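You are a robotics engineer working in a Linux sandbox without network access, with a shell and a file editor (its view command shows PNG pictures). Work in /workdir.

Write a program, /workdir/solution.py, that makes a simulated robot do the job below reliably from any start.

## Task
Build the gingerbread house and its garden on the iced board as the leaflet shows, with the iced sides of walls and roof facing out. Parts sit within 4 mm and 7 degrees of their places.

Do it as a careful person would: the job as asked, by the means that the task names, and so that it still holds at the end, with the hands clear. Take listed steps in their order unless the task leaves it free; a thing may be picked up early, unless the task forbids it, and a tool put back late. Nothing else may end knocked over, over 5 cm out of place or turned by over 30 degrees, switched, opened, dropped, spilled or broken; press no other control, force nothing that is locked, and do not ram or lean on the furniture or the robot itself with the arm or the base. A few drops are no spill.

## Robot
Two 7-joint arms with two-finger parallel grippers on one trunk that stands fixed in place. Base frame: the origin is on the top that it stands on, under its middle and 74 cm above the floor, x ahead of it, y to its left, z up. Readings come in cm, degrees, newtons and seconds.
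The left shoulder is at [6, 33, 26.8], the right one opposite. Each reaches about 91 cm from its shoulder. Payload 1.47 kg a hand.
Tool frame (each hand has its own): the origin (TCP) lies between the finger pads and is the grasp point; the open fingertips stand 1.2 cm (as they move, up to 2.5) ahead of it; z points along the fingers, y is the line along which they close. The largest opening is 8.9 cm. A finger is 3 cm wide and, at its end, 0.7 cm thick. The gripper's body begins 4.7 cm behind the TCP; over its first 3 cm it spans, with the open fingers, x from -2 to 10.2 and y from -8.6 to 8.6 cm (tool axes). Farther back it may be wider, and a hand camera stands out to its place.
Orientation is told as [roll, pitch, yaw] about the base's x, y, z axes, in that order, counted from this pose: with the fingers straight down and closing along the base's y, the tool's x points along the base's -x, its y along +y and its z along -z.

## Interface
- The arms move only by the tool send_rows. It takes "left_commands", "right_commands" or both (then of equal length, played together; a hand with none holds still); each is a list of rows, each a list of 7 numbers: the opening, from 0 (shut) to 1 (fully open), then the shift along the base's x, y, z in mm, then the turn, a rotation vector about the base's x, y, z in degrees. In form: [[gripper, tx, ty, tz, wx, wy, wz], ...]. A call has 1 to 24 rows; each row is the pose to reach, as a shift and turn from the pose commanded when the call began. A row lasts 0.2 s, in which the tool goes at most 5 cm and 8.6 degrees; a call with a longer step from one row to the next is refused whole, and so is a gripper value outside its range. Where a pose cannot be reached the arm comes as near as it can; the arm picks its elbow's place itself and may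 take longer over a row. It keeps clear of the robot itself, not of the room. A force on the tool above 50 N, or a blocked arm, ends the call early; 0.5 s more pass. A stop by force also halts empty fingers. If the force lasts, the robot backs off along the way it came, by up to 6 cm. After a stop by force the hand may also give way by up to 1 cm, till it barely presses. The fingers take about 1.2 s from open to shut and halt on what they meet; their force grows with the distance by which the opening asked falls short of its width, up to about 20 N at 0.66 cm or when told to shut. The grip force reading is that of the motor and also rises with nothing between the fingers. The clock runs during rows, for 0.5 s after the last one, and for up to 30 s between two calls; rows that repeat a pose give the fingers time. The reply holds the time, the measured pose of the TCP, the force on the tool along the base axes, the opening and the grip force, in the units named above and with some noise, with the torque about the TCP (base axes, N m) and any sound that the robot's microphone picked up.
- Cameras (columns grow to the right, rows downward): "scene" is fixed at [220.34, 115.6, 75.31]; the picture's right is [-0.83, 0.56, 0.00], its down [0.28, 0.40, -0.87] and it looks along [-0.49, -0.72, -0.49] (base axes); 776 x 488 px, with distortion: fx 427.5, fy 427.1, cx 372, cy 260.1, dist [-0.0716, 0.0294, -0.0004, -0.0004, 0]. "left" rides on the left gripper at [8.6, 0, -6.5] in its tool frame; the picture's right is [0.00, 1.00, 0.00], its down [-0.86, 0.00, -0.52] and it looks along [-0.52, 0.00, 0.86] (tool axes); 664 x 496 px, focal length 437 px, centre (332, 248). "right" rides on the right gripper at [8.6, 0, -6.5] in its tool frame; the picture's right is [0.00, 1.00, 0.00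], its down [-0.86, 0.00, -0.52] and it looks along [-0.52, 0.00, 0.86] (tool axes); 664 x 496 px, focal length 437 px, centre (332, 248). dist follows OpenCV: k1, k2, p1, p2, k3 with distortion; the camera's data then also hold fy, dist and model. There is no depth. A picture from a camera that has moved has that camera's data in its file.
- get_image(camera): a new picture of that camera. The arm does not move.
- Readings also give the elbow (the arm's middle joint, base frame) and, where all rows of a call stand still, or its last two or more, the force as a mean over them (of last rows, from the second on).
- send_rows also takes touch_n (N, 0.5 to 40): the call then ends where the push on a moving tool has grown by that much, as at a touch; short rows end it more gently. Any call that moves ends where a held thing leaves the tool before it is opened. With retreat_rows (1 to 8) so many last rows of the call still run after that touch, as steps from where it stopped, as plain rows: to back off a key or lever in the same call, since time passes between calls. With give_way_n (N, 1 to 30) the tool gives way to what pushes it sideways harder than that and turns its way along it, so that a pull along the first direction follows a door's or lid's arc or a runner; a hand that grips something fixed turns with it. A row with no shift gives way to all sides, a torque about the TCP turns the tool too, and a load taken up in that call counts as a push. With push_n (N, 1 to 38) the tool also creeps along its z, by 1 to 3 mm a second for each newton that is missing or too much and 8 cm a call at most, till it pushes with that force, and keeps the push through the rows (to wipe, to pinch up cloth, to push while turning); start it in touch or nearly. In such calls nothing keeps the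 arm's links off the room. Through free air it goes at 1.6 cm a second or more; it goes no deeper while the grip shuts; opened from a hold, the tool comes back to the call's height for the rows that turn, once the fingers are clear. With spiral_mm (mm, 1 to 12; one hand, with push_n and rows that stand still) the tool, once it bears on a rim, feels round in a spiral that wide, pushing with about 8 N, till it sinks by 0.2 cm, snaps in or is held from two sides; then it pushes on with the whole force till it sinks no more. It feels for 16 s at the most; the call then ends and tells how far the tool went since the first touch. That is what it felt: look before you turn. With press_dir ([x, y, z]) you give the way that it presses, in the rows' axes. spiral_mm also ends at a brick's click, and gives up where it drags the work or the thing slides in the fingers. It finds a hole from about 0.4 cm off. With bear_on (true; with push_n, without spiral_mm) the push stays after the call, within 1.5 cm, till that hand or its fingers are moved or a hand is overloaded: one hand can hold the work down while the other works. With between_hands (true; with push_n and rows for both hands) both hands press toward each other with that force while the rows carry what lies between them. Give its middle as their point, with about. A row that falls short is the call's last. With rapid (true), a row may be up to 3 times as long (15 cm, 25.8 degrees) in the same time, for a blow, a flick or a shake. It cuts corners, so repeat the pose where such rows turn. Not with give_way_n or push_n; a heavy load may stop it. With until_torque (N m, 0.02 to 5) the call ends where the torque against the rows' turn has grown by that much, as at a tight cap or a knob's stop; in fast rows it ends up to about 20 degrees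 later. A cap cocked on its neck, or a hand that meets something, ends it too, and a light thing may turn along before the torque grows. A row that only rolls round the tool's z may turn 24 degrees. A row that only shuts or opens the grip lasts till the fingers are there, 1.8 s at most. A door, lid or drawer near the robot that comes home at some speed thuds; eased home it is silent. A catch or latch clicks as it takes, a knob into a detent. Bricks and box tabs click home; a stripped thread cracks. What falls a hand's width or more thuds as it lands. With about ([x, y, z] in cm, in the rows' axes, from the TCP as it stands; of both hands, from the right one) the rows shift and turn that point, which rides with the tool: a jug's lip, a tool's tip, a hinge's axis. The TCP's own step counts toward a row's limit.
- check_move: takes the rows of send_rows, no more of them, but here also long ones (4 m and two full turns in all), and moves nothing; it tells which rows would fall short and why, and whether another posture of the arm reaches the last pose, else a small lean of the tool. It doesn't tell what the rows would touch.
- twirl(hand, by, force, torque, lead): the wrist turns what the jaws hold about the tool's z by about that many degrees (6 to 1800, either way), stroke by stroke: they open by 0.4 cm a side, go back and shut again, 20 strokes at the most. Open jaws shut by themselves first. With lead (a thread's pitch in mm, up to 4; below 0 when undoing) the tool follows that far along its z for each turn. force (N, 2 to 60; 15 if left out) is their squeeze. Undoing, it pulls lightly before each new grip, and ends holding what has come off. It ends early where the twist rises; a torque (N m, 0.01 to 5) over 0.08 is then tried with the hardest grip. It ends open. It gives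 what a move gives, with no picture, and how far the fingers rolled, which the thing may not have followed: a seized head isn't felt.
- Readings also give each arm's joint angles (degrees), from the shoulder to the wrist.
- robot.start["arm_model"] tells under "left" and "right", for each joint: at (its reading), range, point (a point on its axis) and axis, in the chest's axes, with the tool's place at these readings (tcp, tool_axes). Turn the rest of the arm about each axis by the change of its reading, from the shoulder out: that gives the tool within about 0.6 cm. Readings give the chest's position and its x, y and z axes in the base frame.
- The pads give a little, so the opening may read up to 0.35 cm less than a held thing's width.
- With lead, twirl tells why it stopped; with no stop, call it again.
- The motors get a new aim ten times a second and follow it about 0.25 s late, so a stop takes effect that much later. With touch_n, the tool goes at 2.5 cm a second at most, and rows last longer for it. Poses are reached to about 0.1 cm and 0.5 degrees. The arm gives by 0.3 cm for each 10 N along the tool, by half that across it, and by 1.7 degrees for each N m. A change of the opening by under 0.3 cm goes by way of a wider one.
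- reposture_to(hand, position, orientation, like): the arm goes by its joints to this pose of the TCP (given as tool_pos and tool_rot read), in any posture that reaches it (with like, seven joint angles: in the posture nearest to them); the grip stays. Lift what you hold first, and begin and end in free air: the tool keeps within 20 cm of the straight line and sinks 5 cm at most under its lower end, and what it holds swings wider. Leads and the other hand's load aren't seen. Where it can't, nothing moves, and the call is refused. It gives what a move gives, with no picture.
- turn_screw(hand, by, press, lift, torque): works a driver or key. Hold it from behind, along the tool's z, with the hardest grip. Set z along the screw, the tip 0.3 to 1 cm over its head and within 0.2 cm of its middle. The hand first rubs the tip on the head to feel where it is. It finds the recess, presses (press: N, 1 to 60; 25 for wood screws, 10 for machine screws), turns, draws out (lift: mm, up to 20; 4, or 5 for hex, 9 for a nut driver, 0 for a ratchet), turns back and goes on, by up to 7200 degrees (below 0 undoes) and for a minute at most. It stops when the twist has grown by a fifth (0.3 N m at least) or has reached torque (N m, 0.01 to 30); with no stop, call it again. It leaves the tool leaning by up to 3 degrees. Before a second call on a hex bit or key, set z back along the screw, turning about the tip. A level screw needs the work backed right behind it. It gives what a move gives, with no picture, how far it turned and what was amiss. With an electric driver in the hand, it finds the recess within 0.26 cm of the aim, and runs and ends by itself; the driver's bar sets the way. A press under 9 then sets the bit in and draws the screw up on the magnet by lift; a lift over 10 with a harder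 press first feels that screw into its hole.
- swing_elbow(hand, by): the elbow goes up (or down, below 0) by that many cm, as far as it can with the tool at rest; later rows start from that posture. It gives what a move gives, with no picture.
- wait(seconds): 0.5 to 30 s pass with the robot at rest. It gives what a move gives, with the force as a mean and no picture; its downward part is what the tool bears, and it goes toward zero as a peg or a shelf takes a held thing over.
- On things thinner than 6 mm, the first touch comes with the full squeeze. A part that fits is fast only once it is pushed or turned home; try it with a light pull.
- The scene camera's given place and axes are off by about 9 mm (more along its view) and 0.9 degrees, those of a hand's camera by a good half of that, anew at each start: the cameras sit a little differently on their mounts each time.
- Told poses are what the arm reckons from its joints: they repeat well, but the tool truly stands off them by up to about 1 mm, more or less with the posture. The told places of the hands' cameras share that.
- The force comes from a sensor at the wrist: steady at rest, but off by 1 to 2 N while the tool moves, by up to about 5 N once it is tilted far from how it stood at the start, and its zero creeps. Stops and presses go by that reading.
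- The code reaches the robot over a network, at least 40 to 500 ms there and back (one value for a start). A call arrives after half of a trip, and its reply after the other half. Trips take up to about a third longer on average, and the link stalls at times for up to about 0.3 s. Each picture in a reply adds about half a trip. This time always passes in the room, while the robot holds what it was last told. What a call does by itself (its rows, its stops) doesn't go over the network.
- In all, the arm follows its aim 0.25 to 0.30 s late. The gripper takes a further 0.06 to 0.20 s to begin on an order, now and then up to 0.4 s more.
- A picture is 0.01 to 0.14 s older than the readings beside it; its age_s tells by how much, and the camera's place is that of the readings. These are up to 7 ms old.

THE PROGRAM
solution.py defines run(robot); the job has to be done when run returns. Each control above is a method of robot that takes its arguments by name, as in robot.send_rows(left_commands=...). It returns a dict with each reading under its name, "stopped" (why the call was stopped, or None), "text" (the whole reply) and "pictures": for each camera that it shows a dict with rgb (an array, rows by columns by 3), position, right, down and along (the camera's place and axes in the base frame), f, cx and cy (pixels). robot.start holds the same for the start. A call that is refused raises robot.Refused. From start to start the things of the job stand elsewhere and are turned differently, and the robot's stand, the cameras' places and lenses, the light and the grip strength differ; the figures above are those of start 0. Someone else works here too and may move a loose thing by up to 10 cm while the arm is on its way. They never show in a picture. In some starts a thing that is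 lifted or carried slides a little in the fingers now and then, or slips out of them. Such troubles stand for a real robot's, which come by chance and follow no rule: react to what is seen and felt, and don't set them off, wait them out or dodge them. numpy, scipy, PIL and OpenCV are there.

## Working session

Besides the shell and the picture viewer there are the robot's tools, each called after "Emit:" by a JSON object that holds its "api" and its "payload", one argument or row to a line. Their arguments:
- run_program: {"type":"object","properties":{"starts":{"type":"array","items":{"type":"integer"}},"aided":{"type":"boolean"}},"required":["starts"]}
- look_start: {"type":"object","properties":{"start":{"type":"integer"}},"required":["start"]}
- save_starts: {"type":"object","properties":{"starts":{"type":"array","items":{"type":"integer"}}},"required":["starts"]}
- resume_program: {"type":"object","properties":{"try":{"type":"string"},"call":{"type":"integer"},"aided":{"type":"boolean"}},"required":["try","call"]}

Start 0 reads:
time_s: 0.0
left_tool_pos: [30.81, 34.54, 29.51]
left_tool_rot: [0.0, 0.0, 0.0]
left_wrist_force: [0.0, 0.0, 0.0]
left_moment: [0.0, 0.0, 0.0]
left_finger_gap: 8.88
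left_grasp_force: 0.1
left_joint angles: [58.1, -64.4, -35.5, 140.9, -31.9, 97.3, -143.5]
left_elbow: [-4.38, 55.51, 43.3]
right_tool_pos: [66.52, -32.99, 21.61]
right_tool_rot: [0.0, 0.0, 0.1]
right_wrist_force: [0.0, 0.0, 0.0]
right_moment: [0.0, 0.0, 0.0]
right_finger_gap: 8.88
right_grasp_force: 0.0
right_joint angles: [-35.8, 36.8, 50.9, 81.2, -28.6, 75.5, -163.5]
right_elbow: [24.79, -41.51, 48.31]
chest position: [-0.01, -0.01, 26.79]
chest axes: [[1.0, 0.0, 0.0], [0.0, 1.0, 0.0], [0.0, 0.0, 1.0]]
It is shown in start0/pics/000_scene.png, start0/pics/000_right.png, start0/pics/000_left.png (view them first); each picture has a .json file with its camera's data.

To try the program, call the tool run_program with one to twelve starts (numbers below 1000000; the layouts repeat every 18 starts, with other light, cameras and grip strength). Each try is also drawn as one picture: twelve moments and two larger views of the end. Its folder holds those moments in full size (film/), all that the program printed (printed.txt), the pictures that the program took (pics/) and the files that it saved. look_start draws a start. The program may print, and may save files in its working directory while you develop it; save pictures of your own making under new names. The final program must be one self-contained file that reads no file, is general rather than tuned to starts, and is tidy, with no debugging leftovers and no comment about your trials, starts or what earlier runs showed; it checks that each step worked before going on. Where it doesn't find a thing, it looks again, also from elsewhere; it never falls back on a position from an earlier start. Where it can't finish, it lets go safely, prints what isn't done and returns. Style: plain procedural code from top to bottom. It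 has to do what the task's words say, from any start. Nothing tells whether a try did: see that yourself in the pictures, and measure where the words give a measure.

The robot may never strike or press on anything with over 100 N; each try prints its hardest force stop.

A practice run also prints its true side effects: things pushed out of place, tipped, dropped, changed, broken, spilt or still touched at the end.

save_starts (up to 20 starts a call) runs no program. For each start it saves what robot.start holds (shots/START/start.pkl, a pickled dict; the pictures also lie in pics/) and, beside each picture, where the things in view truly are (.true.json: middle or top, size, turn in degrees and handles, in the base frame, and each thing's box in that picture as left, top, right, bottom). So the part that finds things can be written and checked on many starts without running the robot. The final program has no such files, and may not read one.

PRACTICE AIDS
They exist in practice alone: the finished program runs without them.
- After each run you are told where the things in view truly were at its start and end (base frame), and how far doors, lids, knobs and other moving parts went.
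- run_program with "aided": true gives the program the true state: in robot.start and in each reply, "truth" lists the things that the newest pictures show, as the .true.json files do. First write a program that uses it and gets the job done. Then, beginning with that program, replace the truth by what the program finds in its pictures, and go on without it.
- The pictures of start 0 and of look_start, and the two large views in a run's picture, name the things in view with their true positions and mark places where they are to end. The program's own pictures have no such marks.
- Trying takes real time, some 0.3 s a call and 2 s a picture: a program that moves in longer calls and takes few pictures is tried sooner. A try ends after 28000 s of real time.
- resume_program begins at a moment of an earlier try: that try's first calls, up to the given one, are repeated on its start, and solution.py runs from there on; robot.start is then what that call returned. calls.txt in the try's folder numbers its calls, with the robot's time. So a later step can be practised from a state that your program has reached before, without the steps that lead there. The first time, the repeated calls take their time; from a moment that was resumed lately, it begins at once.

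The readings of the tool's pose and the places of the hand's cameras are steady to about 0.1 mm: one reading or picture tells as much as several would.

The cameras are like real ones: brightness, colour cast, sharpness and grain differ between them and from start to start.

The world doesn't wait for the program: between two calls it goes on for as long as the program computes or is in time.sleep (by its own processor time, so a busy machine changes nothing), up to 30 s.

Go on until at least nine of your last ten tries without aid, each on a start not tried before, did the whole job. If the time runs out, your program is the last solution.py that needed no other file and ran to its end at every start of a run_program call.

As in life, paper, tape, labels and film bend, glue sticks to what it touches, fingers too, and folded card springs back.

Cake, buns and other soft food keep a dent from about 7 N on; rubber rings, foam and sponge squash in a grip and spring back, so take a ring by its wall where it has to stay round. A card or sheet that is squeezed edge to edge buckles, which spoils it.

```bash
cd /workdir && ls -laR . | head -50 && cat start0/pics/*.json && nproc && free -g && python3 -c "import cv2, scipy, numpy; print(cv2.__version__, scipy.__version__, numpy.__version__)"
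```

```text
.:
total 16
drwxr-xr-x  4 agent agent 4096 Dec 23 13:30 .
drwxr-xr-x 22 root  root  4096 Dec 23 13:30 ..
drwxr-xr-x  2 agent agent 4096 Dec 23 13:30 pics
drwxr-xr-x  3 agent agent 4096 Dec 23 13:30 start0

./pics:
total 8
drwxr-xr-x 2 agent agent 4096 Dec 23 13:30 .
drwxr-xr-x 4 agent agent 4096 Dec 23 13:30 ..

./start0:
total 12
drwxr-xr-x 3 agent agent 4096 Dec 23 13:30 .
drwxr-xr-x 4 agent agent 4096 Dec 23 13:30 ..
drwxr-xr-x 2 agent agent 4096 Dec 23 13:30 pics

./start0/pics:
total 1304
drwxr-xr-x 2 agent agent   4096 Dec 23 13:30 .
drwxr-xr-x 3 agent agent   4096 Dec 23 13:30 ..
-rw-r--r-- 1 agent agent    192 Jan  1  1970 000_left.json
-rw-r--r-- 1 agent agent 411129 Jan  1  1970 000_left.png
-rw-r--r-- 1 agent agent    190 Jan  1  1970 000_right.json
-rw-r--r-- 1 agent agent 382067 Jan  1  1970 000_right.png
-rw-r--r-- 1 agent agent    276 Jan  1  1970 000_scene.json
-rw-r--r-- 1 agent agent 515924 Jan  1  1970 000_scene.png
{"position": [22.18, 34.48, 35.96], "right": [-0.0004, 1.0, -0.0013], "down": [0.8564, 0.001, 0.5161], "along": [0.5161, -0.001, -0.8564], "f": 436.6, "cx": 332.0, "cy": 248.0, "age_s": 0.025}{"position": [57.92, -33.03, 28.01], "right": [-0.0014, 1.0, 0.0], "down": [0.8564, 0.0011, 0.5163], "along": [0.5163, 0.0007, -0.8564], "f": 436.6, "cx": 332.0, "cy": 248.0, "age_s": 0.035}{"position": [220.34, 115.6, 75.31], "right": [-0.8256, 0.5643, 0.0], "down": [0.2758, 0.4035, -0.8725], "along": [-0.4923, -0.7203, -0.4887], "f": 427.5, "cx": 372.0, "cy": 260.1, "fy": 427.1, "dist": [-0.0716, 0.0294, -0.0004, -0.0004, 0], "model": "radial", "age_s": 0.071}2
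               total        used        free      shared  buff/cache   available
Mem:               3           0           3           0           0           3
Swap:              0           0           0
4.12.0 1.16.1 2.3.5
```

View /workdir/start0/pics/000_scene.png

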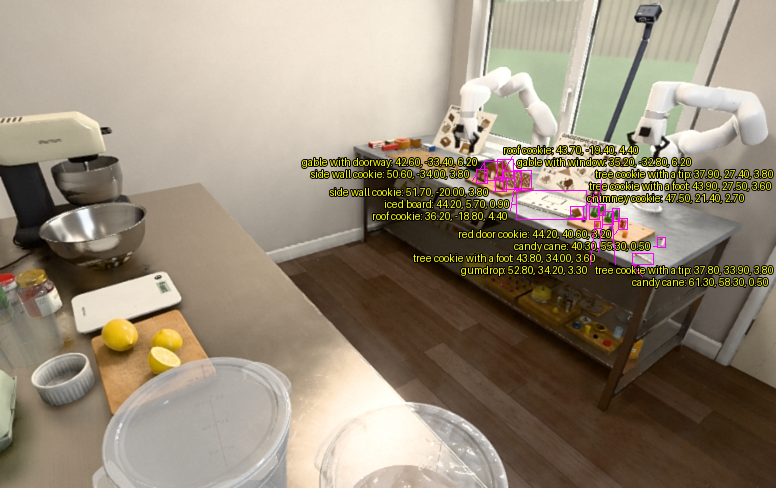

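View /workdir/start0/pics/000_right.png

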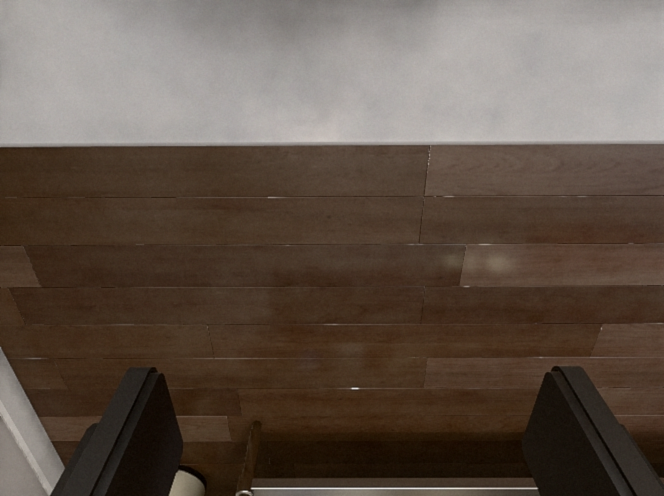

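View /workdir/start0/pics/000_left.png

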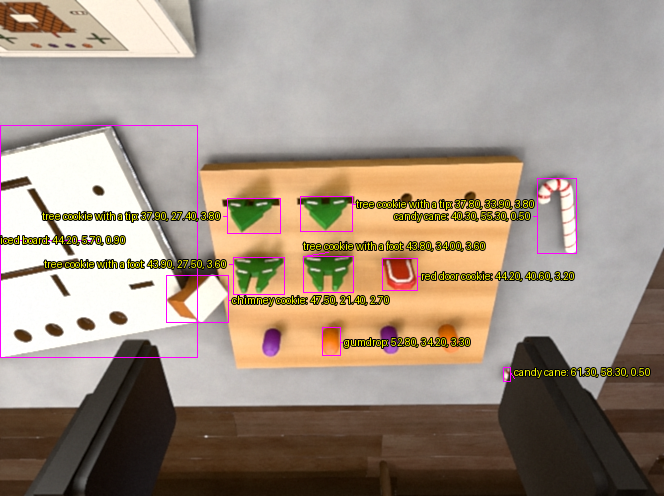

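Emit:
{"api": "save_starts", "payload": {
  "starts": [0,1,2,3,4,5,6,7,8,9,10,11,12,13,14,15,16,17]
}}

```text
shots/0: start.pkl, pics/000_scene.true.json, pics/000_right.true.json, pics/000_left.true.json
shots/1: start.pkl, pics/000_scene.true.json, pics/000_right.true.json, pics/000_left.true.json
shots/2: start.pkl, pics/000_scene.true.json, pics/000_right.true.json, pics/000_left.true.json
shots/3: start.pkl, pics/000_scene.true.json, pics/000_right.true.json, pics/000_left.true.json
shots/4: start.pkl, pics/000_scene.true.json, pics/000_right.true.json, pics/000_left.true.json
shots/5: start.pkl, pics/000_scene.true.json, pics/000_right.true.json, pics/000_left.true.json
shots/6: start.pkl, pics/000_scene.true.json, pics/000_right.true.json, pics/000_left.true.json
shots/7: start.pkl, pics/000_scene.true.json, pics/000_right.true.json, pics/000_left.true.json
shots/8: start.pkl, pics/000_scene.true.json, pics/000_right.true.json, pics/000_left.true.json
shots/9: start.pkl, pics/000_scene.true.json, pics/000_right.true.json, pics/000_left.true.json
shots/10: start.pkl, pics/000_scene.true.json, pics/000_right.true.json, pics/000_left.true.json
shots/11: start.pkl, pics/000_scene.true.json, pics/000_right.true.json, pics/000_left.true.json
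shots/12: start.pkl, pics/000_scene.true.json, pics/000_right.true.json, pics/000_left.true.json
shots/13: start.pkl, pics/000_scene.true.json, pics/000_right.true.json, pics/000_left.true.json
shots/14: start.pkl, pics/000_scene.true.json, pics/000_right.true.json, pics/000_left.true.json
shots/15: start.pkl, pics/000_scene.true.json, pics/000_right.true.json, pics/000_left.true.json
shots/16: start.pkl, pics/000_scene.true.json, pics/000_right.true.json, pics/000_left.true.json
shots/17: start.pkl, pics/000_scene.true.json, pics/000_right.true.json, pics/000_left.true.json
```

```bash
cd /workdir && ls -R shots/0 && cat shots/0/pics/000_scene.true.json && echo && cat shots/0/pics/000_left.true.json && python3 -c "
import pickle
d=pickle.load(open('shots/0/start.pkl','rb'))
for k,v in d.items():
    if k=='pictures':
        for c,p in v.items(): print(c,{a:(b if a!='rgb' else b.shape) for a,b in p.items()})
    else: print(k,v)
"
```

```text
shots/0:
pics
start.pkl

shots/0/pics:
000_left.json
000_left.png
000_left.true.json
000_right.json
000_right.png
000_right.true.json
000_scene.json
000_scene.png
000_scene.true.json
{"time_s": 0.0, "things": [{"name": "iced board", "centre": [44.2, 5.7, 0.9], "size": [26.0, 20.0, 1.8], "yaw": 102.0, "tilt": 0, "foot_top_z": [0.0, 1.8], "box": [516, 190, 586, 219]}, {"name": "gable with doorway", "centre": [42.6, -33.4, 6.2], "size": [14.2, 0.7, 11.2], "yaw": 86.0, "tilt": 0, "foot_top_z": [0.6, 11.8], "box": [484, 161, 502, 180]}, {"name": "gable with window", "centre": [35.2, -32.8, 6.2], "size": [14.2, 0.7, 11.2], "yaw": 86.0, "tilt": 0, "foot_top_z": [0.6, 11.8], "box": [497, 159, 513, 178]}, {"name": "red door cookie", "centre": [44.2, 40.6, 3.2], "size": [2.6, 0.7, 5.2], "yaw": 91.0, "tilt": 0, "foot_top_z": [0.6, 5.8], "box":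 [618, 218, 627, 229]}, {"name": "chimney cookie", "centre": [47.5, 21.4, 2.7], "size": [3.8, 2.6, 4.1], "yaw": 116.0, "tilt": 55, "foot_top_z": [-0.1, 5.4], "box": [570, 206, 583, 218]}, {"name": "side wall cookie", "centre": [50.6, -34.0, 3.8], "size": [6.8, 0.7, 6.4], "yaw": 86.0, "tilt": 0, "foot_top_z": [0.6, 7.0], "box": [476, 169, 487, 183]}, {"name": "roof cookie", "centre": [43.7, -19.4, 4.4], "size": [11.0, 0.7, 7.6], "yaw": 86.0, "tilt": 0, "foot_top_z": [0.6, 8.2], "box": [503, 171, 521, 189]}, {"name": "tree cookie with a foot", "centre": [43.9, 27.5, 3.6], "size": [4.8, 0.6, 6.0], "yaw": 91.0, "tilt": 0, "foot_top_z": [0.6, 6.6], "box": [589, 206, 599, 219]}, {"name": "tree cookie with a tip", "centre": [37.9, 27.4, 3.8], "size": [4.8, 0.6, 6.3], "yaw": 91.0, "tilt": 0, "foot_top_z": [0.6, 6.9], "box": [598, 204, 605, 215]}, {"name": "candy cane", "centre": [40.3, 55.3, 0.5], "size": [3.2, 1.0, 8.1], "yaw": -71.0, "tilt": 90, "foot_top_z": [0.0, 1.0], "box": [657, 237, 665, 247]}, {"name": "side wall cookie", "centre": [51.7, -20.0, 3.8], "size": [6.8, 0.7, 6.4], "yaw": 86.0, "tilt": 0, "foot_top_z": [0.6, 7.0], "box": [495, 177, 506, 191]}, {"name": "roof cookie", "centre": [36.2, -18.8, 4.4], "size": [11.0, 0.7, 7.6], "yaw": 86.0, "tilt": 0, "foot_top_z": [0.6, 8.2], "box": [514, 170, 531, 188]}, {"name": "tree cookie with a foot", "centre": [43.8, 34.0, 3.6], "size": [4.8, 0.6, 6.0], "yaw": 91.0, "tilt": 0, "foot_top_z": [0.6, 6.6], "box": [602, 211, 613, 224]}, {"name": "tree cookie with a tip", "centre": [37.8, 33.9, 3.8], "size": [4.8, 0.6, 6.3], "yaw": 91.0, "tilt": 0, "foot_top_z": [0.6, 6.9], "box": [612, 208, 619, 221]}, {"name": "candy cane", "centre": [61.3, 58.3, 0.5], "size": [3.2, 1.0, 8.1], "yaw": -13.0, "tilt": 90, "foot_top_z": [0.0, 1.0],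 "box": [632, 253, 653, 264]}, {"name": "gumdrop", "centre": [52.8, 34.2, 3.3], "size": [1.8, 1.8, 2.9], "yaw": 91.0, "tilt": 0, "foot_top_z": [1.8, 4.7], "box": [594, 221, 600, 228]}]}
{"time_s": 0.0, "things": [{"name": "iced board", "centre": [44.2, 5.7, 0.9], "size": [26.0, 20.0, 1.8], "yaw": 102.0, "tilt": 0, "foot_top_z": [0.0, 1.8], "box": [0, 125, 197, 357]}, {"name": "gable with doorway", "centre": [42.6, -33.4, 6.2], "size": [14.2, 0.7, 11.2], "yaw": 86.0, "tilt": 0, "foot_top_z": [0.6, 11.8]}, {"name": "gable with window", "centre": [35.2, -32.8, 6.2], "size": [14.2, 0.7, 11.2], "yaw": 86.0, "tilt": 0, "foot_top_z": [0.6, 11.8]}, {"name": "red door cookie", "centre": [44.2, 40.6, 3.2], "size": [2.6, 0.7, 5.2], "yaw": 91.0, "tilt": 0, "foot_top_z": [0.6, 5.8], "box": [382, 258, 417, 290]}, {"name": "chimney cookie", "centre": [47.5, 21.4, 2.7], "size": [3.8, 2.6, 4.1], "yaw": 116.0, "tilt": 55, "foot_top_z": [-0.1, 5.4], "box": [166, 275, 228, 322]}, {"name": "side wall cookie", "centre": [50.6, -34.0, 3.8], "size": [6.8, 0.7, 6.4], "yaw": 86.0, "tilt": 0, "foot_top_z": [0.6, 7.0]}, {"name": "roof cookie", "centre": [43.7, -19.4, 4.4], "size": [11.0, 0.7, 7.6], "yaw": 86.0, "tilt": 0, "foot_top_z": [0.6, 8.2]}, {"name": "tree cookie with a foot", "centre": [43.9, 27.5, 3.6], "size": [4.8, 0.6, 6.0], "yaw": 91.0, "tilt": 0, "foot_top_z": [0.6, 6.6], "box": [233, 257, 284, 294]}, {"name": "tree cookie with a tip", "centre": [37.9, 27.4, 3.8], "size": [4.8, 0.6, 6.3], "yaw": 91.0, "tilt": 0, "foot_top_z": [0.6, 6.9], "box": [227, 198, 280, 233]}, {"name": "candy cane", "centre": [40.3, 55.3, 0.5], "size": [3.2, 1.0, 8.1], "yaw": -71.0, "tilt": 90, "foot_top_z": [0.0, 1.0], "box": [537, 178, 576, 253]}, {"name": "side wall cookie", "centre": [51.7, -20.0, 3.8], "size":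 [6.8, 0.7, 6.4], "yaw": 86.0, "tilt": 0, "foot_top_z": [0.6, 7.0]}, {"name": "roof cookie", "centre": [36.2, -18.8, 4.4], "size": [11.0, 0.7, 7.6], "yaw": 86.0, "tilt": 0, "foot_top_z": [0.6, 8.2]}, {"name": "tree cookie with a foot", "centre": [43.8, 34.0, 3.6], "size": [4.8, 0.6, 6.0], "yaw": 91.0, "tilt": 0, "foot_top_z": [0.6, 6.6], "box": [303, 256, 353, 292]}, {"name": "tree cookie with a tip", "centre": [37.8, 33.9, 3.8], "size": [4.8, 0.6, 6.3], "yaw": 91.0, "tilt": 0, "foot_top_z": [0.6, 6.9], "box": [300, 196, 352, 231]}, {"name": "candy cane", "centre": [61.3, 58.3, 0.5], "size": [3.2, 1.0, 8.1], "yaw": -13.0, "tilt": 90, "foot_top_z": [0.0, 1.0], "box": [503, 367, 510, 381]}, {"name": "gumdrop", "centre": [52.8, 34.2, 3.3], "size": [1.8, 1.8, 2.9], "yaw": 91.0, "tilt": 0, "foot_top_z": [1.8, 4.7], "box": [322, 327, 340, 355]}]}stopped None
text time_s: 0.0
left_tool_pos: [30.81, 34.54, 29.51]
left_tool_rot: [0.0, 0.0, 0.0]
left_wrist_force: [0.0, 0.0, 0.0]
left_moment: [0.0, 0.0, 0.0]
left_finger_gap: 8.88
left_grasp_force: 0.1
left_joint angles: [58.1, -64.4, -35.5, 140.9, -31.9, 97.3, -143.5]
left_elbow: [-4.38, 55.51, 43.3]
right_tool_pos: [66.52, -32.99, 21.61]
right_tool_rot: [0.0, 0.0, 0.1]
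right_wrist_force: [0.0, 0.0, 0.0]
right_moment: [0.0, 0.0, 0.0]
right_finger_gap: 8.88
right_grasp_force: 0.0
right_joint angles: [-35.8, 36.8, 50.9, 81.2, -28.6, 75.5, -163.5]
right_elbow: [24.79, -41.51, 48.31]
chest position: [-0.01, -0.01, 26.79]
chest axes: [[1.0, 0.0, 0.0], [0.0, 1.0, 0.0], [0.0, 0.0, 1.0]]
time_s 0.0
left_tool_pos [30.81, 34.54, 29.51]
left_tool_rot [0.0, 0.0, 0.0]
left_wrist_force [0.0, 0.0, 0.0]
left_moment [0.0, 0.0, 0.0]
left_finger_gap 8.88
left_grasp_force 0.1
left_joint angles [58.1, -64.4, -35.5, 140.9, -31.9, 97.3, -143.5]
left_elbow [-4.38, 55.51, 43.3]
right_tool_pos [66.52, -32.99, 21.61]
right_tool_rot [0.0, 0.0, 0.1]
right_wrist_force [0.0, 0.0, 0.0]
right_moment [0.0, 0.0, 0.0]
right_finger_gap 8.88
right_grasp_force 0.0
right_joint angles [-35.8, 36.8, 50.9, 81.2, -28.6, 75.5, -163.5]
right_elbow [24.79, -41.51, 48.31]
chest position [-0.01, -0.01, 26.79]
chest axes [[1.0, 0.0, 0.0], [0.0, 1.0, 0.0], [0.0, 0.0, 1.0]]
scene {'position': array([220.34, 115.6 ,  75.31]), 'right': array([-0.8256,  0.5643,  0.    ]), 'down': array([ 0.2758,  0.4035, -0.8725]), 'along': array([-0.4923, -0.7203, -0.4887]), 'f': 427.5, 'cx': 372.0, 'cy': 260.1, 'fy': 427.1, 'dist': array([-0.0716,  0.0294, -0.0004, -0.0004,  0.    ]), 'model': 'radial', 'age_s': 0.071, 'rgb': (488, 776, 3)}
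right {'position': array([ 57.92, -33.03,  28.01]), 'right': array([-0.0014,  1.    ,  0.    ]), 'down': array([0.8564, 0.0011, 0.5163]), 'along': array([ 5.163e-01,  7.000e-04, -8.564e-01]), 'f': 436.6, 'cx': 332.0, 'cy': 248.0, 'age_s': 0.035, 'rgb': (496, 664, 3)}
left {'position': array([22.18, 34.48, 35.96]), 'right': array([-4.0e-04,  1.0e+00, -1.3e-03]), 'down': array([0.8564, 0.001 , 0.5161]), 'along': array([ 0.5161, -0.001 , -0.8564]), 'f': 436.6, 'cx': 332.0, 'cy': 248.0, 'age_s': 0.025, 'rgb': (496, 664, 3)}
arm_model {'left': {'at': [58.14, -64.4, -35.53, 140.95, -31.86, 97.29, -143.49], 'range': [[-175.0, 175.0], [-116.0, 118.0], [-175.0, 175.0], [-3.0, 181.0], [-175.0, 175.0], [-95.0, 178.0], [-175.0, 175.0]], 'point': [[6.0, 33.0, 0.0], [6.0, 33.0, 0.0], [-7.95, 55.44, 12.66], [-4.38, 55.49, 16.52], [24.7, 39.07, 27.39], [24.7, 39.07, 27.39], [30.8, 34.55, 17.69]], 'axis': [[0.0, 0.0, -1.0], [0.8494, 0.5278, 0.0], [0.476, -0.766, -0.4321], [0.5587, 0.6428, -0.5241], [-0.7975, 0.5898, -0.1268], [0.5947, 0.804, -0.0006], [0.0004, 0.0004, 1.0]], 'slides': [False, False, False, False, False, False, False], 'tcp': [30.8, 34.54, 2.71], 'tool_axes': [[-1.0, -0.0004, 0.0004], [-0.0004, 1.0, -0.0004], [-0.0004, -0.0004, -1.0]]}, 'right': {'at': [-35.83, 36.77, 50.88, 81.19, -28.62, 75.49, -163.53], 'range': [[-175.0, 175.0], [-116.0, 118.0], [-175.0, 175.0], [-3.0, 181.0], [-175.0, 175.0], [-95.0, 178.0], [-175.0, 175.0]], 'point': [[6.0, -33.0, 0.0], [6.0, -33.0, 0.0], [20.22, -43.27, 23.47], [24.76, -41.52, 21.49], [59.23, -35.16, 19.49], [59.23, -35.16, 19.49], [66.52, -32.99, 9.79]], 'axis': [[0.0, 0.0, 1.0], [0.5854, 0.8108, 0.0], [0.4854, -0.3504, 0.801], [-0.1345, 0.8753, 0.4644], [0.9281, 0.2755, -0.2506], [-0.2844, 0.9587, 0.0008], [-0.0003, 0.0007, -1.0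]], 'slides': [False, False, False, False, False, False, False], 'tcp': [66.51, -32.98, -5.19], 'tool_axes': [[-1.0, -0.001, 0.0003], [-0.001, 1.0, 0.0007], [-0.0003, 0.0007, -1.0]]}}
```

```bash
cd /workdir && mkdir -p dev v && cat > dev/summ.py <<'E'
import json,pickle,numpy as np
from PIL import Image
for s in range(18):
    d=pickle.load(open(f'shots/{s}/start.pkl','rb'))
    t=json.load(open(f'shots/{s}/pics/000_scene.true.json'))
    print('==',s,d['left_tool_pos'],d['left_tool_rot'],d['right_tool_pos'],d['right_tool_rot'],d['chest position'],d['pictures']['scene']['position'],d['pictures']['scene']['rgb'].shape,d['pictures']['left']['f'],d['pictures']['left']['rgb'].shape, d['pictures']['right']['f'], d['arm_model']['left']['point'][0])
    for o in t['things']:
        print('   ',o['name'],o['centre'],o['size'],o['yaw'],o['tilt'],o['foot_top_z'], {k:v for k,v in o.items() if k not in('name','centre','size','yaw','tilt','foot_top_z','box')})
E
python3 dev/summ.py > v/summ.txt; grep == v/summ.txt; sed -n 18,86p v/summ.txt
```

```text
== 0 [30.81, 34.54, 29.51] [0.0, 0.0, 0.0] [66.52, -32.99, 21.61] [0.0, 0.0, 0.1] [-0.01, -0.01, 26.79] [220.34 115.6   75.31] (488, 776, 3) 436.6 (496, 664, 3) 436.6 [6.0, 33.0, 0.0]
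== 1 [39.88, 45.52, 26.54] [0.0, 0.0, 0.0] [46.26, 0.99, 33.32] [0.0, 0.0, 0.0] [-0.0, -0.01, 26.79] [158.46 155.69  53.54] (488, 776, 3) 436.6 (496, 664, 3) 436.6 [6.0, 33.0, 0.0]
== 2 [43.65, 30.78, 27.46] [0.1, 0.0, 0.0] [46.27, -0.54, 26.77] [0.0, 0.0, 0.0] [-0.0, 0.0, 26.79] [121.37 150.52  41.01] (488, 776, 3) 436.6 (496, 664, 3) 436.6 [6.0, 33.0, 0.0]
== 3 [43.79, 45.69, 27.91] [0.0, 0.0, 0.0] [46.28, 1.79, 24.18] [0.0, 0.0, -0.1] [0.02, -0.0, 26.79] [106.33 152.24  48.82] (488, 776, 3) 436.6 (496, 664, 3) 436.6 [6.0, 33.0, 0.0]
== 4 [38.6, 25.53, 30.29] [0.1, 0.0, 0.0] [55.01, -33.0, 21.62] [0.0, -0.1, 0.0] [0.02, 0.01, 26.79] [145.97 217.17 108.44] (488, 776, 3) 436.6 (496, 664, 3) 436.6 [6.0, 33.0, 0.0]
== 5 [46.47, 43.84, 27.5] [0.1, 0.0, -0.1] [49.57, 2.05, 31.4] [0.0, 0.0, 0.0] [0.0, 0.01, 26.8] [215.23 166.29  61.46] (488, 776, 3) 436.6 (496, 664, 3) 436.6 [6.0, 33.0, 0.0]
== 6 [33.73, 41.38, 34.95] [0.0, 0.1, 0.0] [45.59, 8.03, 29.92] [0.0, 0.0, 0.0] [-0.01, 0.01, 26.78] [181.44 161.31  76.06] (488, 776, 3) 436.6 (496, 664, 3) 436.6 [6.0, 33.0, 0.0]
== 7 [38.06, 26.31, 30.12] [0.1, 0.0, 0.0] [46.31, -0.85, 29.29] [0.0, -0.1, -0.1] [0.0, -0.0, 26.78] [199.82 159.52  77.41] (488, 776, 3) 436.6 (496, 664, 3) 436.6 [6.0, 33.0, 0.0]
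== 8 [41.88, 29.17, 28.77] [0.0, 0.1, 0.0] [45.52, -8.27, 27.39] [0.0, 0.0, 0.1] [0.02, 0.0, 26.81] [101.87 196.8   72.63] (488, 776, 3) 436.6 (496, 664, 3) 436.6 [6.0, 33.0, 0.0]
== 9 [40.27, 47.39, 31.69] [0.0, 0.0, 0.0] [46.29, 0.19, 27.03] [0.0, 0.0, 0.0] [0.0, -0.0, 26.8] [133.53 145.08  76.96] (488, 776, 3) 436.6 (496, 664, 3) 436.6 [6.0, 33.0, 0.0]
== 10 [21.16, 70.08, 30.89] [0.1, 0.0, 0.0] [46.2, 2.12, 27.81] [0.0, -0.1, 0.0] [-0.01, 0.01, 26.8] [117.21 161.82  84.36] (488, 776, 3) 436.6 (496, 664, 3) 436.6 [6.0, 33.0, 0.0]
== 11 [43.82, 45.61, 25.1] [0.0, 0.0, -0.1] [39.04, 3.01, 31.46] [0.0, 0.0, 0.0] [0.0, 0.0, 26.8] [156.9  149.89  47.32] (488, 776, 3) 436.6 (496, 664, 3) 436.6 [6.0, 33.0, 0.0]
== 12 [42.61, 47.9, 25.65] [0.0, -0.1, 0.0] [46.24, -0.68, 34.06] [0.0, 0.0, 0.0] [-0.0, -0.01, 26.78] [168.95 140.51  82.48] (488, 776, 3) 436.6 (496, 664, 3) 436.6 [6.0, 33.0, 0.0]
== 13 [39.06, 24.7, 32.06] [-0.1, 0.1, 0.1] [38.15, -8.93, 30.16] [0.0, 0.0, 0.0] [0.0, -0.0, 26.8] [165.34 139.89  53.46] (488, 776, 3) 436.6 (496, 664, 3) 436.6 [6.0, 33.0, 0.0]
== 14 [40.26, 22.81, 28.54] [0.0, 0.0, 0.0] [43.84, -14.81, 24.09] [0.0, -0.1, 0.1] [0.01, 0.01, 26.8] [147.79 157.61  85.35] (488, 776, 3) 436.6 (496, 664, 3) 436.6 [6.0, 33.0, 0.0]
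== 15 [43.21, 49.84, 24.95] [-0.1, -0.1, 0.0] [46.26, 1.97, 33.71] [0.0, 0.1, -0.2] [0.02, -0.0, 26.8] [115.59 157.    63.85] (488, 776, 3) 436.6 (496, 664, 3) 436.6 [6.0, 33.0, 0.0]
== 16 [38.03, 26.39, 31.56] [0.0, 0.0, 0.0] [45.61, -7.71, 26.21] [0.0, 0.0, 0.0] [0.0, 0.01, 26.81] [145.48 180.17  92.12] (488, 776, 3) 436.6 (496, 664, 3) 436.6 [6.0, 33.0, 0.0]
== 17 [38.6, 25.52, 33.31] [0.0, -0.1, 0.0] [45.63, -7.57, 27.01] [0.0, 0.0, 0.0] [-0.01, -0.0, 26.8] [137.65 149.78  48.71] (488, 776, 3) 436.6 (496, 664, 3) 436.6 [6.0, 33.0, 0.0]
== 1 [39.88, 45.52, 26.54] [0.0, 0.0, 0.0] [46.26, 0.99, 33.32] [0.0, 0.0, 0.0] [-0.0, -0.01, 26.79] [158.46 155.69  53.54] (488, 776, 3) 436.6 (496, 664, 3) 436.6 [6.0, 33.0, 0.0]
    iced board [43.0, 2.0, 0.9] [26.0, 20.0, 1.8] 90.0 0 [0.0, 1.8] {}
    gable with doorway [42.0, -34.9, 6.2] [14.2, 0.7, 11.2] 85.0 0 [0.6, 11.8] {}
    gable with window [34.5, -34.2, 6.2] [14.2, 0.7, 11.2] 85.0 0 [0.6, 11.8] {}
    red door cookie [45.0, 34.5, 3.2] [2.6, 0.7, 5.2] 90.0 0 [0.6, 5.8] {}
    chimney cookie [44.9, 47.7, 2.1] [3.8, 2.6, 4.1] 137.0 0 [0.0, 4.1] {}
    side wall cookie [49.9, -35.6, 3.8] [6.8, 0.7, 6.4] 85.0 0 [0.6, 7.0] {}
    roof cookie [43.3, -20.9, 4.4] [11.0, 0.7, 7.6] 85.0 0 [0.6, 8.2] {}
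    tree cookie with a foot [44.5, 21.5, 3.6] [4.8, 0.6, 6.0] 90.0 0 [0.6, 6.6] {}
    tree cookie with a tip [38.5, 21.5, 3.8] [4.8, 0.6, 6.3] 90.0 0 [0.6, 6.9] {}
    candy cane [30.1, 43.3, 0.5] [3.2, 1.0, 8.1] -156.0 90 [0.0, 1.0] {}
    side wall cookie [51.3, -21.7, 3.8] [6.8, 0.7, 6.4] 85.0 0 [0.6, 7.0] {}
    roof cookie [35.8, -20.2, 4.4] [11.0, 0.7, 7.6] 85.0 0 [0.6, 8.2] {}
    tree cookie with a foot [44.5, 28.0, 3.6] [4.8, 0.6, 6.0] 90.0 0 [0.6, 6.6] {}
    tree cookie with a tip [38.5, 28.0, 3.8] [4.8, 0.6, 6.3] 90.0 0 [0.6, 6.9] {}
    candy cane [48.8, 54.8, 0.5] [3.2, 1.0, 8.1] -89.0 90 [0.0, 1.0] {}
    gumdrop [53.5, 28.0, 3.3] [1.8, 1.8, 2.9] 90.0 0 [1.8, 4.7] {}
== 2 [43.65, 30.78, 27.46] [0.1, 0.0, 0.0] [46.27, -0.54, 26.77] [0.0, 0.0, 0.0] [-0.0, 0.0, 26.79] [121.37 150.52  41.01] (488, 776, 3) 436.6 (496, 664, 3) 436.6 [6.0, 33.0, 0.0]
    iced board [45.0, -7.2, 0.9] [26.0, 20.0, 1.8] 92.0 0 [0.0, 1.8] {}
    gable with doorway [42.2, -44.2, 6.2] [14.2, 0.7, 11.2] 89.0 0 [0.6, 11.8] {}
    gable with window [34.8, -44.0, 6.2] [14.2, 0.7, 11.2] 89.0 0 [0.6, 11.8] {}
    red door cookie [45.8, 30.2, 3.2] [2.6, 0.7, 5.2] 85.0 0 [0.6, 5.8] {}
    chimney cookie [26.2, 36.4, 2.1] [3.8, 2.6, 4.1] -10.0 0 [0.0, 4.1] {}
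    side wall cookie [50.2, -44.4, 3.8] [6.8, 0.7, 6.4] 89.0 0 [0.6, 7.0] {}
    roof cookie [42.6, -30.2, 4.4] [11.0, 0.7, 7.6] 89.0 0 [0.6, 8.2] {}
    tree cookie with a foot [44.2, 17.3, 3.6] [4.8, 0.6, 6.0] 85.0 0 [0.6, 6.6] {}
    tree cookie with a tip [38.2, 17.8, 3.8] [4.8, 0.6, 6.3] 85.0 0 [0.6, 6.9] {}
    candy cane [58.6, 13.8, 0.5] [3.2, 1.0, 8.1] 156.0 90 [0.0, 1.0] {}
    side wall cookie [50.6, -30.4, 3.8] [6.8, 0.7, 6.4] 89.0 0 [0.6, 7.0] {}
    roof cookie [35.1, -30.1, 4.4] [11.0, 0.7, 7.6] 89.0 0 [0.6, 8.2] {}
    tree cookie with a foot [44.7, 23.7, 3.6] [4.8, 0.6, 6.0] 85.0 0 [0.6, 6.6] {}
    tree cookie with a tip [38.8, 24.3, 3.8] [4.8, 0.6, 6.3] 85.0 0 [0.6, 6.9] {}
    candy cane [27.7, 31.0, 0.5] [3.2, 1.0, 8.1] -112.0 90 [0.0, 1.0] {}
    gumdrop [53.7, 22.9, 3.3] [1.8, 1.8, 2.9] 85.0 0 [1.8, 4.7] {}
== 3 [43.79, 45.69, 27.91] [0.0, 0.0, 0.0] [46.28, 1.79, 24.18] [0.0, 0.0, -0.1] [0.02, -0.0, 26.79] [106.33 152.24  48.82] (488, 776, 3) 436.6 (496, 664, 3) 436.6 [6.0, 33.0, 0.0]
    iced board [46.0, -2.8, 0.9] [26.0, 20.0, 1.8] 91.0 0 [0.0, 1.8] {}
    gable with doorway [47.6, -40.3, 6.2] [14.2, 0.7, 11.2] 99.0 0 [0.6, 11.8] {}
    gable with window [40.1, -41.5, 6.2] [14.2, 0.7, 11.2] 99.0 0 [0.6, 11.8] {}
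    red door cookie [45.6, 30.9, 3.2] [2.6, 0.7, 5.2] 90.0 0 [0.6, 5.8] {}
    chimney cookie [44.0, 45.7, 1.3] [3.8, 2.6, 4.1] -177.0 88 [-0.1, 2.6] {}
    side wall cookie [55.4, -39.0, 3.8] [6.8, 0.7, 6.4] 99.0 0 [0.6, 7.0] {}
    roof cookie [45.3, -26.5, 4.4] [11.0, 0.7, 7.6] 99.0 0 [0.6, 8.2] {}
    tree cookie with a foot [45.1, 17.9, 3.6] [4.8, 0.6, 6.0] 90.0 0 [0.6, 6.6] {}
    tree cookie with a tip [39.1, 17.8, 3.8] [4.8, 0.6, 6.3] 90.0 0 [0.6, 6.9] {}
    candy cane [40.6, 50.7, 0.5] [3.2, 1.0, 8.1] 56.0 90 [0.0, 1.0] {}
    side wall cookie [53.2, -25.2, 3.8] [6.8, 0.7, 6.4] 99.0 0 [0.6, 7.0] {}
    roof cookie [37.9, -27.7, 4.4] [11.0, 0.7, 7.6] 99.0 0 [0.6, 8.2] {}
    tree cookie with a foot [45.1, 24.4, 3.6] [4.8, 0.6, 6.0] 90.0 0 [0.6, 6.6] {}
    tree cookie with a tip [39.1, 24.3, 3.8] [4.8, 0.6, 6.3] 90.0 0 [0.6, 6.9] {}
    candy cane [26.9, 30.2, 0.5] [3.2, 1.0, 8.1] 26.0 90 [0.0, 1.0] {}
    gumdrop [54.1, 24.4, 3.3] [1.8, 1.8, 2.9] 90.0 0 [1.8, 4.7] {}
== 4 [38.6, 25.53, 30.29] [0.1, 0.0, 0.0] [55.01, -33.0, 21.62] [0.0, -0.1, 0.0] [0.02, 0.01, 26.79] [145.97 217.17 108.44] (488, 776, 3) 436.6 (496, 664, 3) 436.6 [6.0, 33.0, 0.0]
    iced board [45.7, -6.3, 0.9] [26.0, 20.0, 1.8] 91.0 0 [0.0, 1.8] {}
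    gable with doorway [44.7, -42.4, 6.2] [14.2, 0.7, 11.2] 91.0 0 [0.6, 11.8] {}
    gable with window [37.2, -42.5, 6.2] [14.2, 0.7, 11.2] 91.0 0 [0.6, 11.8] {}
    red door cookie [45.0, 29.5, 3.2] [2.6, 0.7, 5.2] 90.0 0 [0.6, 5.8] {}
    chimney cookie [61.5, 20.8, 2.1] [3.8, 2.6, 4.1] -110.0 0 [0.0, 4.1] {}
    side wall cookie [52.7, -42.2, 3.8] [6.8, 0.7, 6.4] 91.0 0 [0.6, 7.0] {}
    roof cookie [44.4, -28.4, 4.4] [11.0, 0.7, 7.6] 91.0 0 [0.6, 8.2] {}
    tree cookie with a foot [44.5, 16.5, 3.6] [4.8, 0.6, 6.0] 90.0 0 [0.6, 6.6] {}
    tree cookie with a tip [38.5, 16.5, 3.8] [4.8, 0.6, 6.3] 90.0 0 [0.6, 6.9] {}
    candy cane [27.6, 46.4, 0.5] [3.2, 1.0, 8.1] 27.0 90 [0.0, 1.0] {}
    side wall cookie [52.4, -28.2, 3.8] [6.8, 0.7, 6.4] 91.0 0 [0.6, 7.0] {}
    roof cookie [36.9, -28.5, 4.4] [11.0, 0.7, 7.6] 91.0 0 [0.6, 8.2] {}
    tree cookie with a foot [44.5, 23.0, 3.6] [4.8, 0.6, 6.0] 90.0 0 [0.6, 6.6] {}
    tree cookie with a tip [38.5, 23.0, 3.8] [4.8, 0.6, 6.3] 90.0 0 [0.6, 6.9] {}
    candy cane [31.6, 23.1, 0.5] [3.2, 1.0, 8.1] 166.0 90 [0.0, 1.0] {}
    gumdrop [53.5, 23.0, 3.3] [1.8, 1.8, 2.9] 90.0 0 [1.8, 4.7] {}
== 5 [46.47, 43.84, 27.5] [0.1, 0.0, -0.1] [49.57, 2.05, 31.4] [0.0, 0.0, 0.0] [0.0, 0.01, 26.8] [215.23 166.29  61.46] (488, 776, 3) 436.6 (496, 664, 3) 436.6 [6.0, 33.0, 0.0]
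```

```bash
cd /workdir && grep -E "==|board|chimney|cane|gumdrop|doorway|red door" v/summ.txt | cut -c1-100 | sed 's/\[26.0, 20.0, 1.8\]//; s/{}//' | sed -n 41,200p | cut -c1-90 | grep -v "^==" | awk '{$1=$1};1' | sed -E 's/\[(14.2, 0.7, 11.2|2.6, 0.7, 5.2|3.2, 1.0, 8.1|1.8, 1.8, 2.9|3.8, 2.6, 4.1)\]//' | paste -sd'|' | sed 's/iced board/\niced board/g'; cat > dev/mont.py <<'E'
import sys
from PIL import Image
def mont(files,out,cols=3,scale=1.0):
    ims=[Image.open(f).convert('RGB') for f in files]
    ims=[i.resize((int(i.width*scale),int(i.height*scale)),Image.LANCZOS) for i in ims]
    w=max(i.width for i in ims);h=max(i.height for i in ims)
    rows=(len(ims)+cols-1)//cols
    M=Image.new('RGB',(w*cols,h*rows))
    for k,i in enumerate(ims): M.paste(i,((k%cols)*w,(k//cols)*h))
    M.save(out)
if __name__=='__main__':
    mont(sys.argv[4:],sys.argv[1],int(sys.argv[2]),float(sys.argv[3]))
E
python3 dev/mont.py v/m.png 3 0.8 shots/{1,2,3}/pics/000_right.png shots/{1,2,3}/pics/000_left.png shots/{1,2,3}/pics/000_scene.png
```

```text
iced board [40.5, -3.1, 0.9] 90.0 0 [0.0, 1.8]|gable with doorway [44.1, -40.2, 6.2]  87.0 0 [0.6, 11.8]|red door cookie [45.0, 29.5, 3.2]  90.0 0 [0.6, 5.8]|chimney cookie [42.6, 45.7, 2.1]  -32.0 0 [0.0, 4.1]|candy cane [19.6, 34.8, 0.5]  -42.0 90 [0.0, 1.0]|candy cane [61.2, 13.3, 0.5]  145.0 90 [0.0, 1.0]|gumdrop [53.5, 23.0, 3.3]  90.0 0 [1.8, 4.7]|
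iced board [54.2, 20.1, 0.9] 80.0 0 [0.0, 1.8]|gable with doorway [48.2, -17.6, 6.2]  93.0 0 [0.6, 11.8]|red door cookie [50.0, 54.5, 3.2]  90.0 0 [0.6, 5.8]|chimney cookie [55.0, 27.2, 3.9]  -122.0 0 [1.8, 5.9]|candy cane [31.4, 62.6, 0.5]  143.0 90 [0.0, 1.0]|candy cane [33.5, 56.7, 0.5]  -144.0 90 [0.0, 1.0]|gumdrop [58.5, 48.0, 3.3]  90.0 0 [1.8, 4.7]|
iced board [43.0, -3.0, 0.9] 90.0 0 [0.0, 1.8]|gable with doorway [47.4, -40.4, 6.2]  92.0 0 [0.6, 11.8]|red door cookie [43.6, 31.8, 3.2]  83.0 0 [0.6, 5.8]|chimney cookie [62.9, 23.1, 2.1]  -84.0 0 [0.0, 4.1]|candy cane [58.5, 9.9, 0.5]  110.0 90 [0.0, 1.0]|candy cane [44.7, 10.7, 1.6]  -144.0 70 [-0.4, 3.7]|gumdrop [51.3, 24.4, 3.3]  83.0 0 [1.8, 4.7]|
iced board [40.3, -5.8, 0.9] 135.0 0 [0.0, 1.8]|gable with doorway [65.6, -34.5, 6.2]  124.0 0 [0.6, 11.8]|red door cookie [18.0, 17.3, 3.2]  135.0 0 [0.6, 5.8]|chimney cookie [4.6, 10.1, 2.1]  -136.0 0 [0.0, 4.1]|candy cane [36.3, 19.6, 0.5]  -147.0 90 [0.0, 1.0]|candy cane [26.7, 31.2, 0.5]  -126.0 90 [0.0, 1.0]|gumdrop [28.6, 18.7, 3.3]  135.0 0 [1.8, 4.7]|
iced board [43.5, 0.4, 0.9] 91.0 0 [0.0, 1.8]|gable with doorway [44.9, -42.2, 6.2]  99.0 0 [0.6, 11.8]|red door cookie [44.7, 35.4, 3.2]  93.0 0 [0.6, 5.8]|chimney cookie [43.0, 47.7, 2.1]  -62.0 0 [0.0, 4.1]|candy cane [58.0, 11.9, 0.5]  170.0 90 [0.0, 1.0]|candy cane [22.6, 30.1, 0.5]  -62.0 90 [0.0, 1.0]|gumdrop [53.5, 29.3, 3.3]  93.0 0 [1.8, 4.7]|
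iced board [41.7, -3.0, 0.9] 92.0 0 [0.0, 1.8]|gable with doorway [41.3, -41.5, 6.2]  88.0 0 [0.6, 11.8]|red door cookie [44.2, 37.0, 3.2]  76.0 0 [0.6, 5.8]|chimney cookie [31.7, 42.3, 1.9]  -54.0 88 [-0.1, 3.8]|candy cane [59.9, 8.2, 0.5]  -73.0 90 [0.0, 1.0]|candy cane [30.5, 34.4, 0.5]  -41.0 90 [0.0, 1.0]|gumdrop [50.9, 28.6, 3.3]  76.0 0 [1.8, 4.7]|
iced board [48.7, 2.0, 0.9] -3.0 0 [0.0, 1.8]|gable with doorway [41.8, -34.0, 6.2]  70.0 0 [0.6, 11.8]|red door cookie [45.0, 34.5, 3.2]  90.0 0 [0.6, 5.8]|chimney cookie [55.0, 47.2, 2.1]  72.0 0 [0.0, 4.1]|candy cane [58.6, 40.9, 2.3]  -68.0 90 [1.8, 2.8]|candy cane [33.5, 40.5, 0.5]  15.0 90 [0.0, 1.0]|gumdrop [53.5, 28.0, 3.3]  90.0 0 [1.8, 4.7]|
iced board [42.1, -6.2, 0.9] 97.0 0 [0.0, 1.8]|gable with doorway [41.3, -44.1, 6.2]  81.0 0 [0.6, 11.8]|red door cookie [45.0, 29.5, 3.2]  90.0 0 [0.6, 5.8]|chimney cookie [17.2, 42.2, 2.1]  23.0 0 [0.0, 4.1]|candy cane [29.8, 38.5, 0.5]  78.0 90 [0.0, 1.0]|candy cane [25.2, 43.9, 0.5]  48.0 90 [0.0, 1.0]|gumdrop [53.5, 23.0, 3.3]  90.0 0 [1.8, 4.7]|
iced board [46.3, -4.9, 0.9] 6.0 0 [0.0, 1.8]|gable with doorway [41.3, -41.0, 6.2]  77.0 0 [0.6, 11.8]|red door cookie [43.4, 31.1, 3.2]  89.0 0 [0.6, 5.8]|chimney cookie [62.5, 17.8, 2.1]  -100.0 0 [0.0, 4.1]|candy cane [31.5, 24.0, 0.5]  173.0 90 [0.0, 1.0]|candy cane [62.3, 28.3, 0.5]  1.0 90 [0.0, 1.0]|gumdrop [51.8, 24.5, 3.3]  89.0 0 [1.8, 4.7]|
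iced board [48.8, -14.1, 0.9] 91.0 0 [0.0, 1.8]|gable with doorway [42.9, -54.4, 6.2]  99.0 0 [0.6, 11.8]|red door cookie [45.0, 19.5, 3.2]  90.0 0 [0.6, 5.8]|chimney cookie [40.8, 32.5, 1.3]  171.0 88 [-0.1, 2.6]|candy cane [34.2, 3.8, 0.5]  -19.0 90 [0.0, 1.0]|candy cane [59.8, 7.2, 0.5]  174.0 90 [0.0, 1.0]|gumdrop [53.5, 13.0, 3.3]  90.0 0 [1.8, 4.7]|
iced board [48.3, 6.4, 0.9] 83.0 0 [0.0, 1.8]|gable with doorway [45.0, -32.3, 6.2]  98.0 0 [0.6, 11.8]|red door cookie [45.0, 39.5, 3.2]  90.0 0 [0.6, 5.8]|chimney cookie [55.1, 52.1, 2.1]  79.0 0 [0.0, 4.1]|candy cane [62.6, 35.3, 0.5]  11.0 90 [0.0, 1.0]|candy cane [21.5, 36.9, 0.5]  -79.0 90 [0.0, 1.0]|gumdrop [53.5, 33.0, 3.3]  90.0 0 [1.8, 4.7]|
iced board [47.5, -4.4, 0.9] 12.0 0 [0.0, 1.8]|gable with doorway [45.1, -40.7, 6.2]  80.0 0 [0.6, 11.8]|red door cookie [45.0, 29.5, 3.2]  90.0 0 [0.6, 5.8]|chimney cookie [33.7, 21.2, 2.1]  -102.0 0 [0.0, 4.1]|candy cane [32.9, 50.0, 0.5]  128.0 90 [0.0, 1.0]|candy cane [50.6, 47.0, 0.5]  19.0 90 [0.0, 1.0]|gumdrop [53.5, 23.0, 3.3]  90.0 0 [1.8, 4.7]|
iced board [48.0, -6.7, 0.9] -6.0 0 [0.0, 1.8]|gable with doorway [41.4, -41.1, 6.2]  90.0 0 [0.6, 11.8]|red door cookie [45.0, 29.5, 3.2]  90.0 0 [0.6, 5.8]|chimney cookie [61.8, 22.4, 1.9]  -11.0 88 [-0.1, 3.8]|candy cane [27.2, 32.4, 0.5]  -169.0 90 [0.0, 1.0]|candy cane [62.3, 12.6, 0.5]  -22.0 90 [0.0, 1.0]|gumdrop [53.5, 23.0, 3.3]  90.0 0 [1.8, 4.7]
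```

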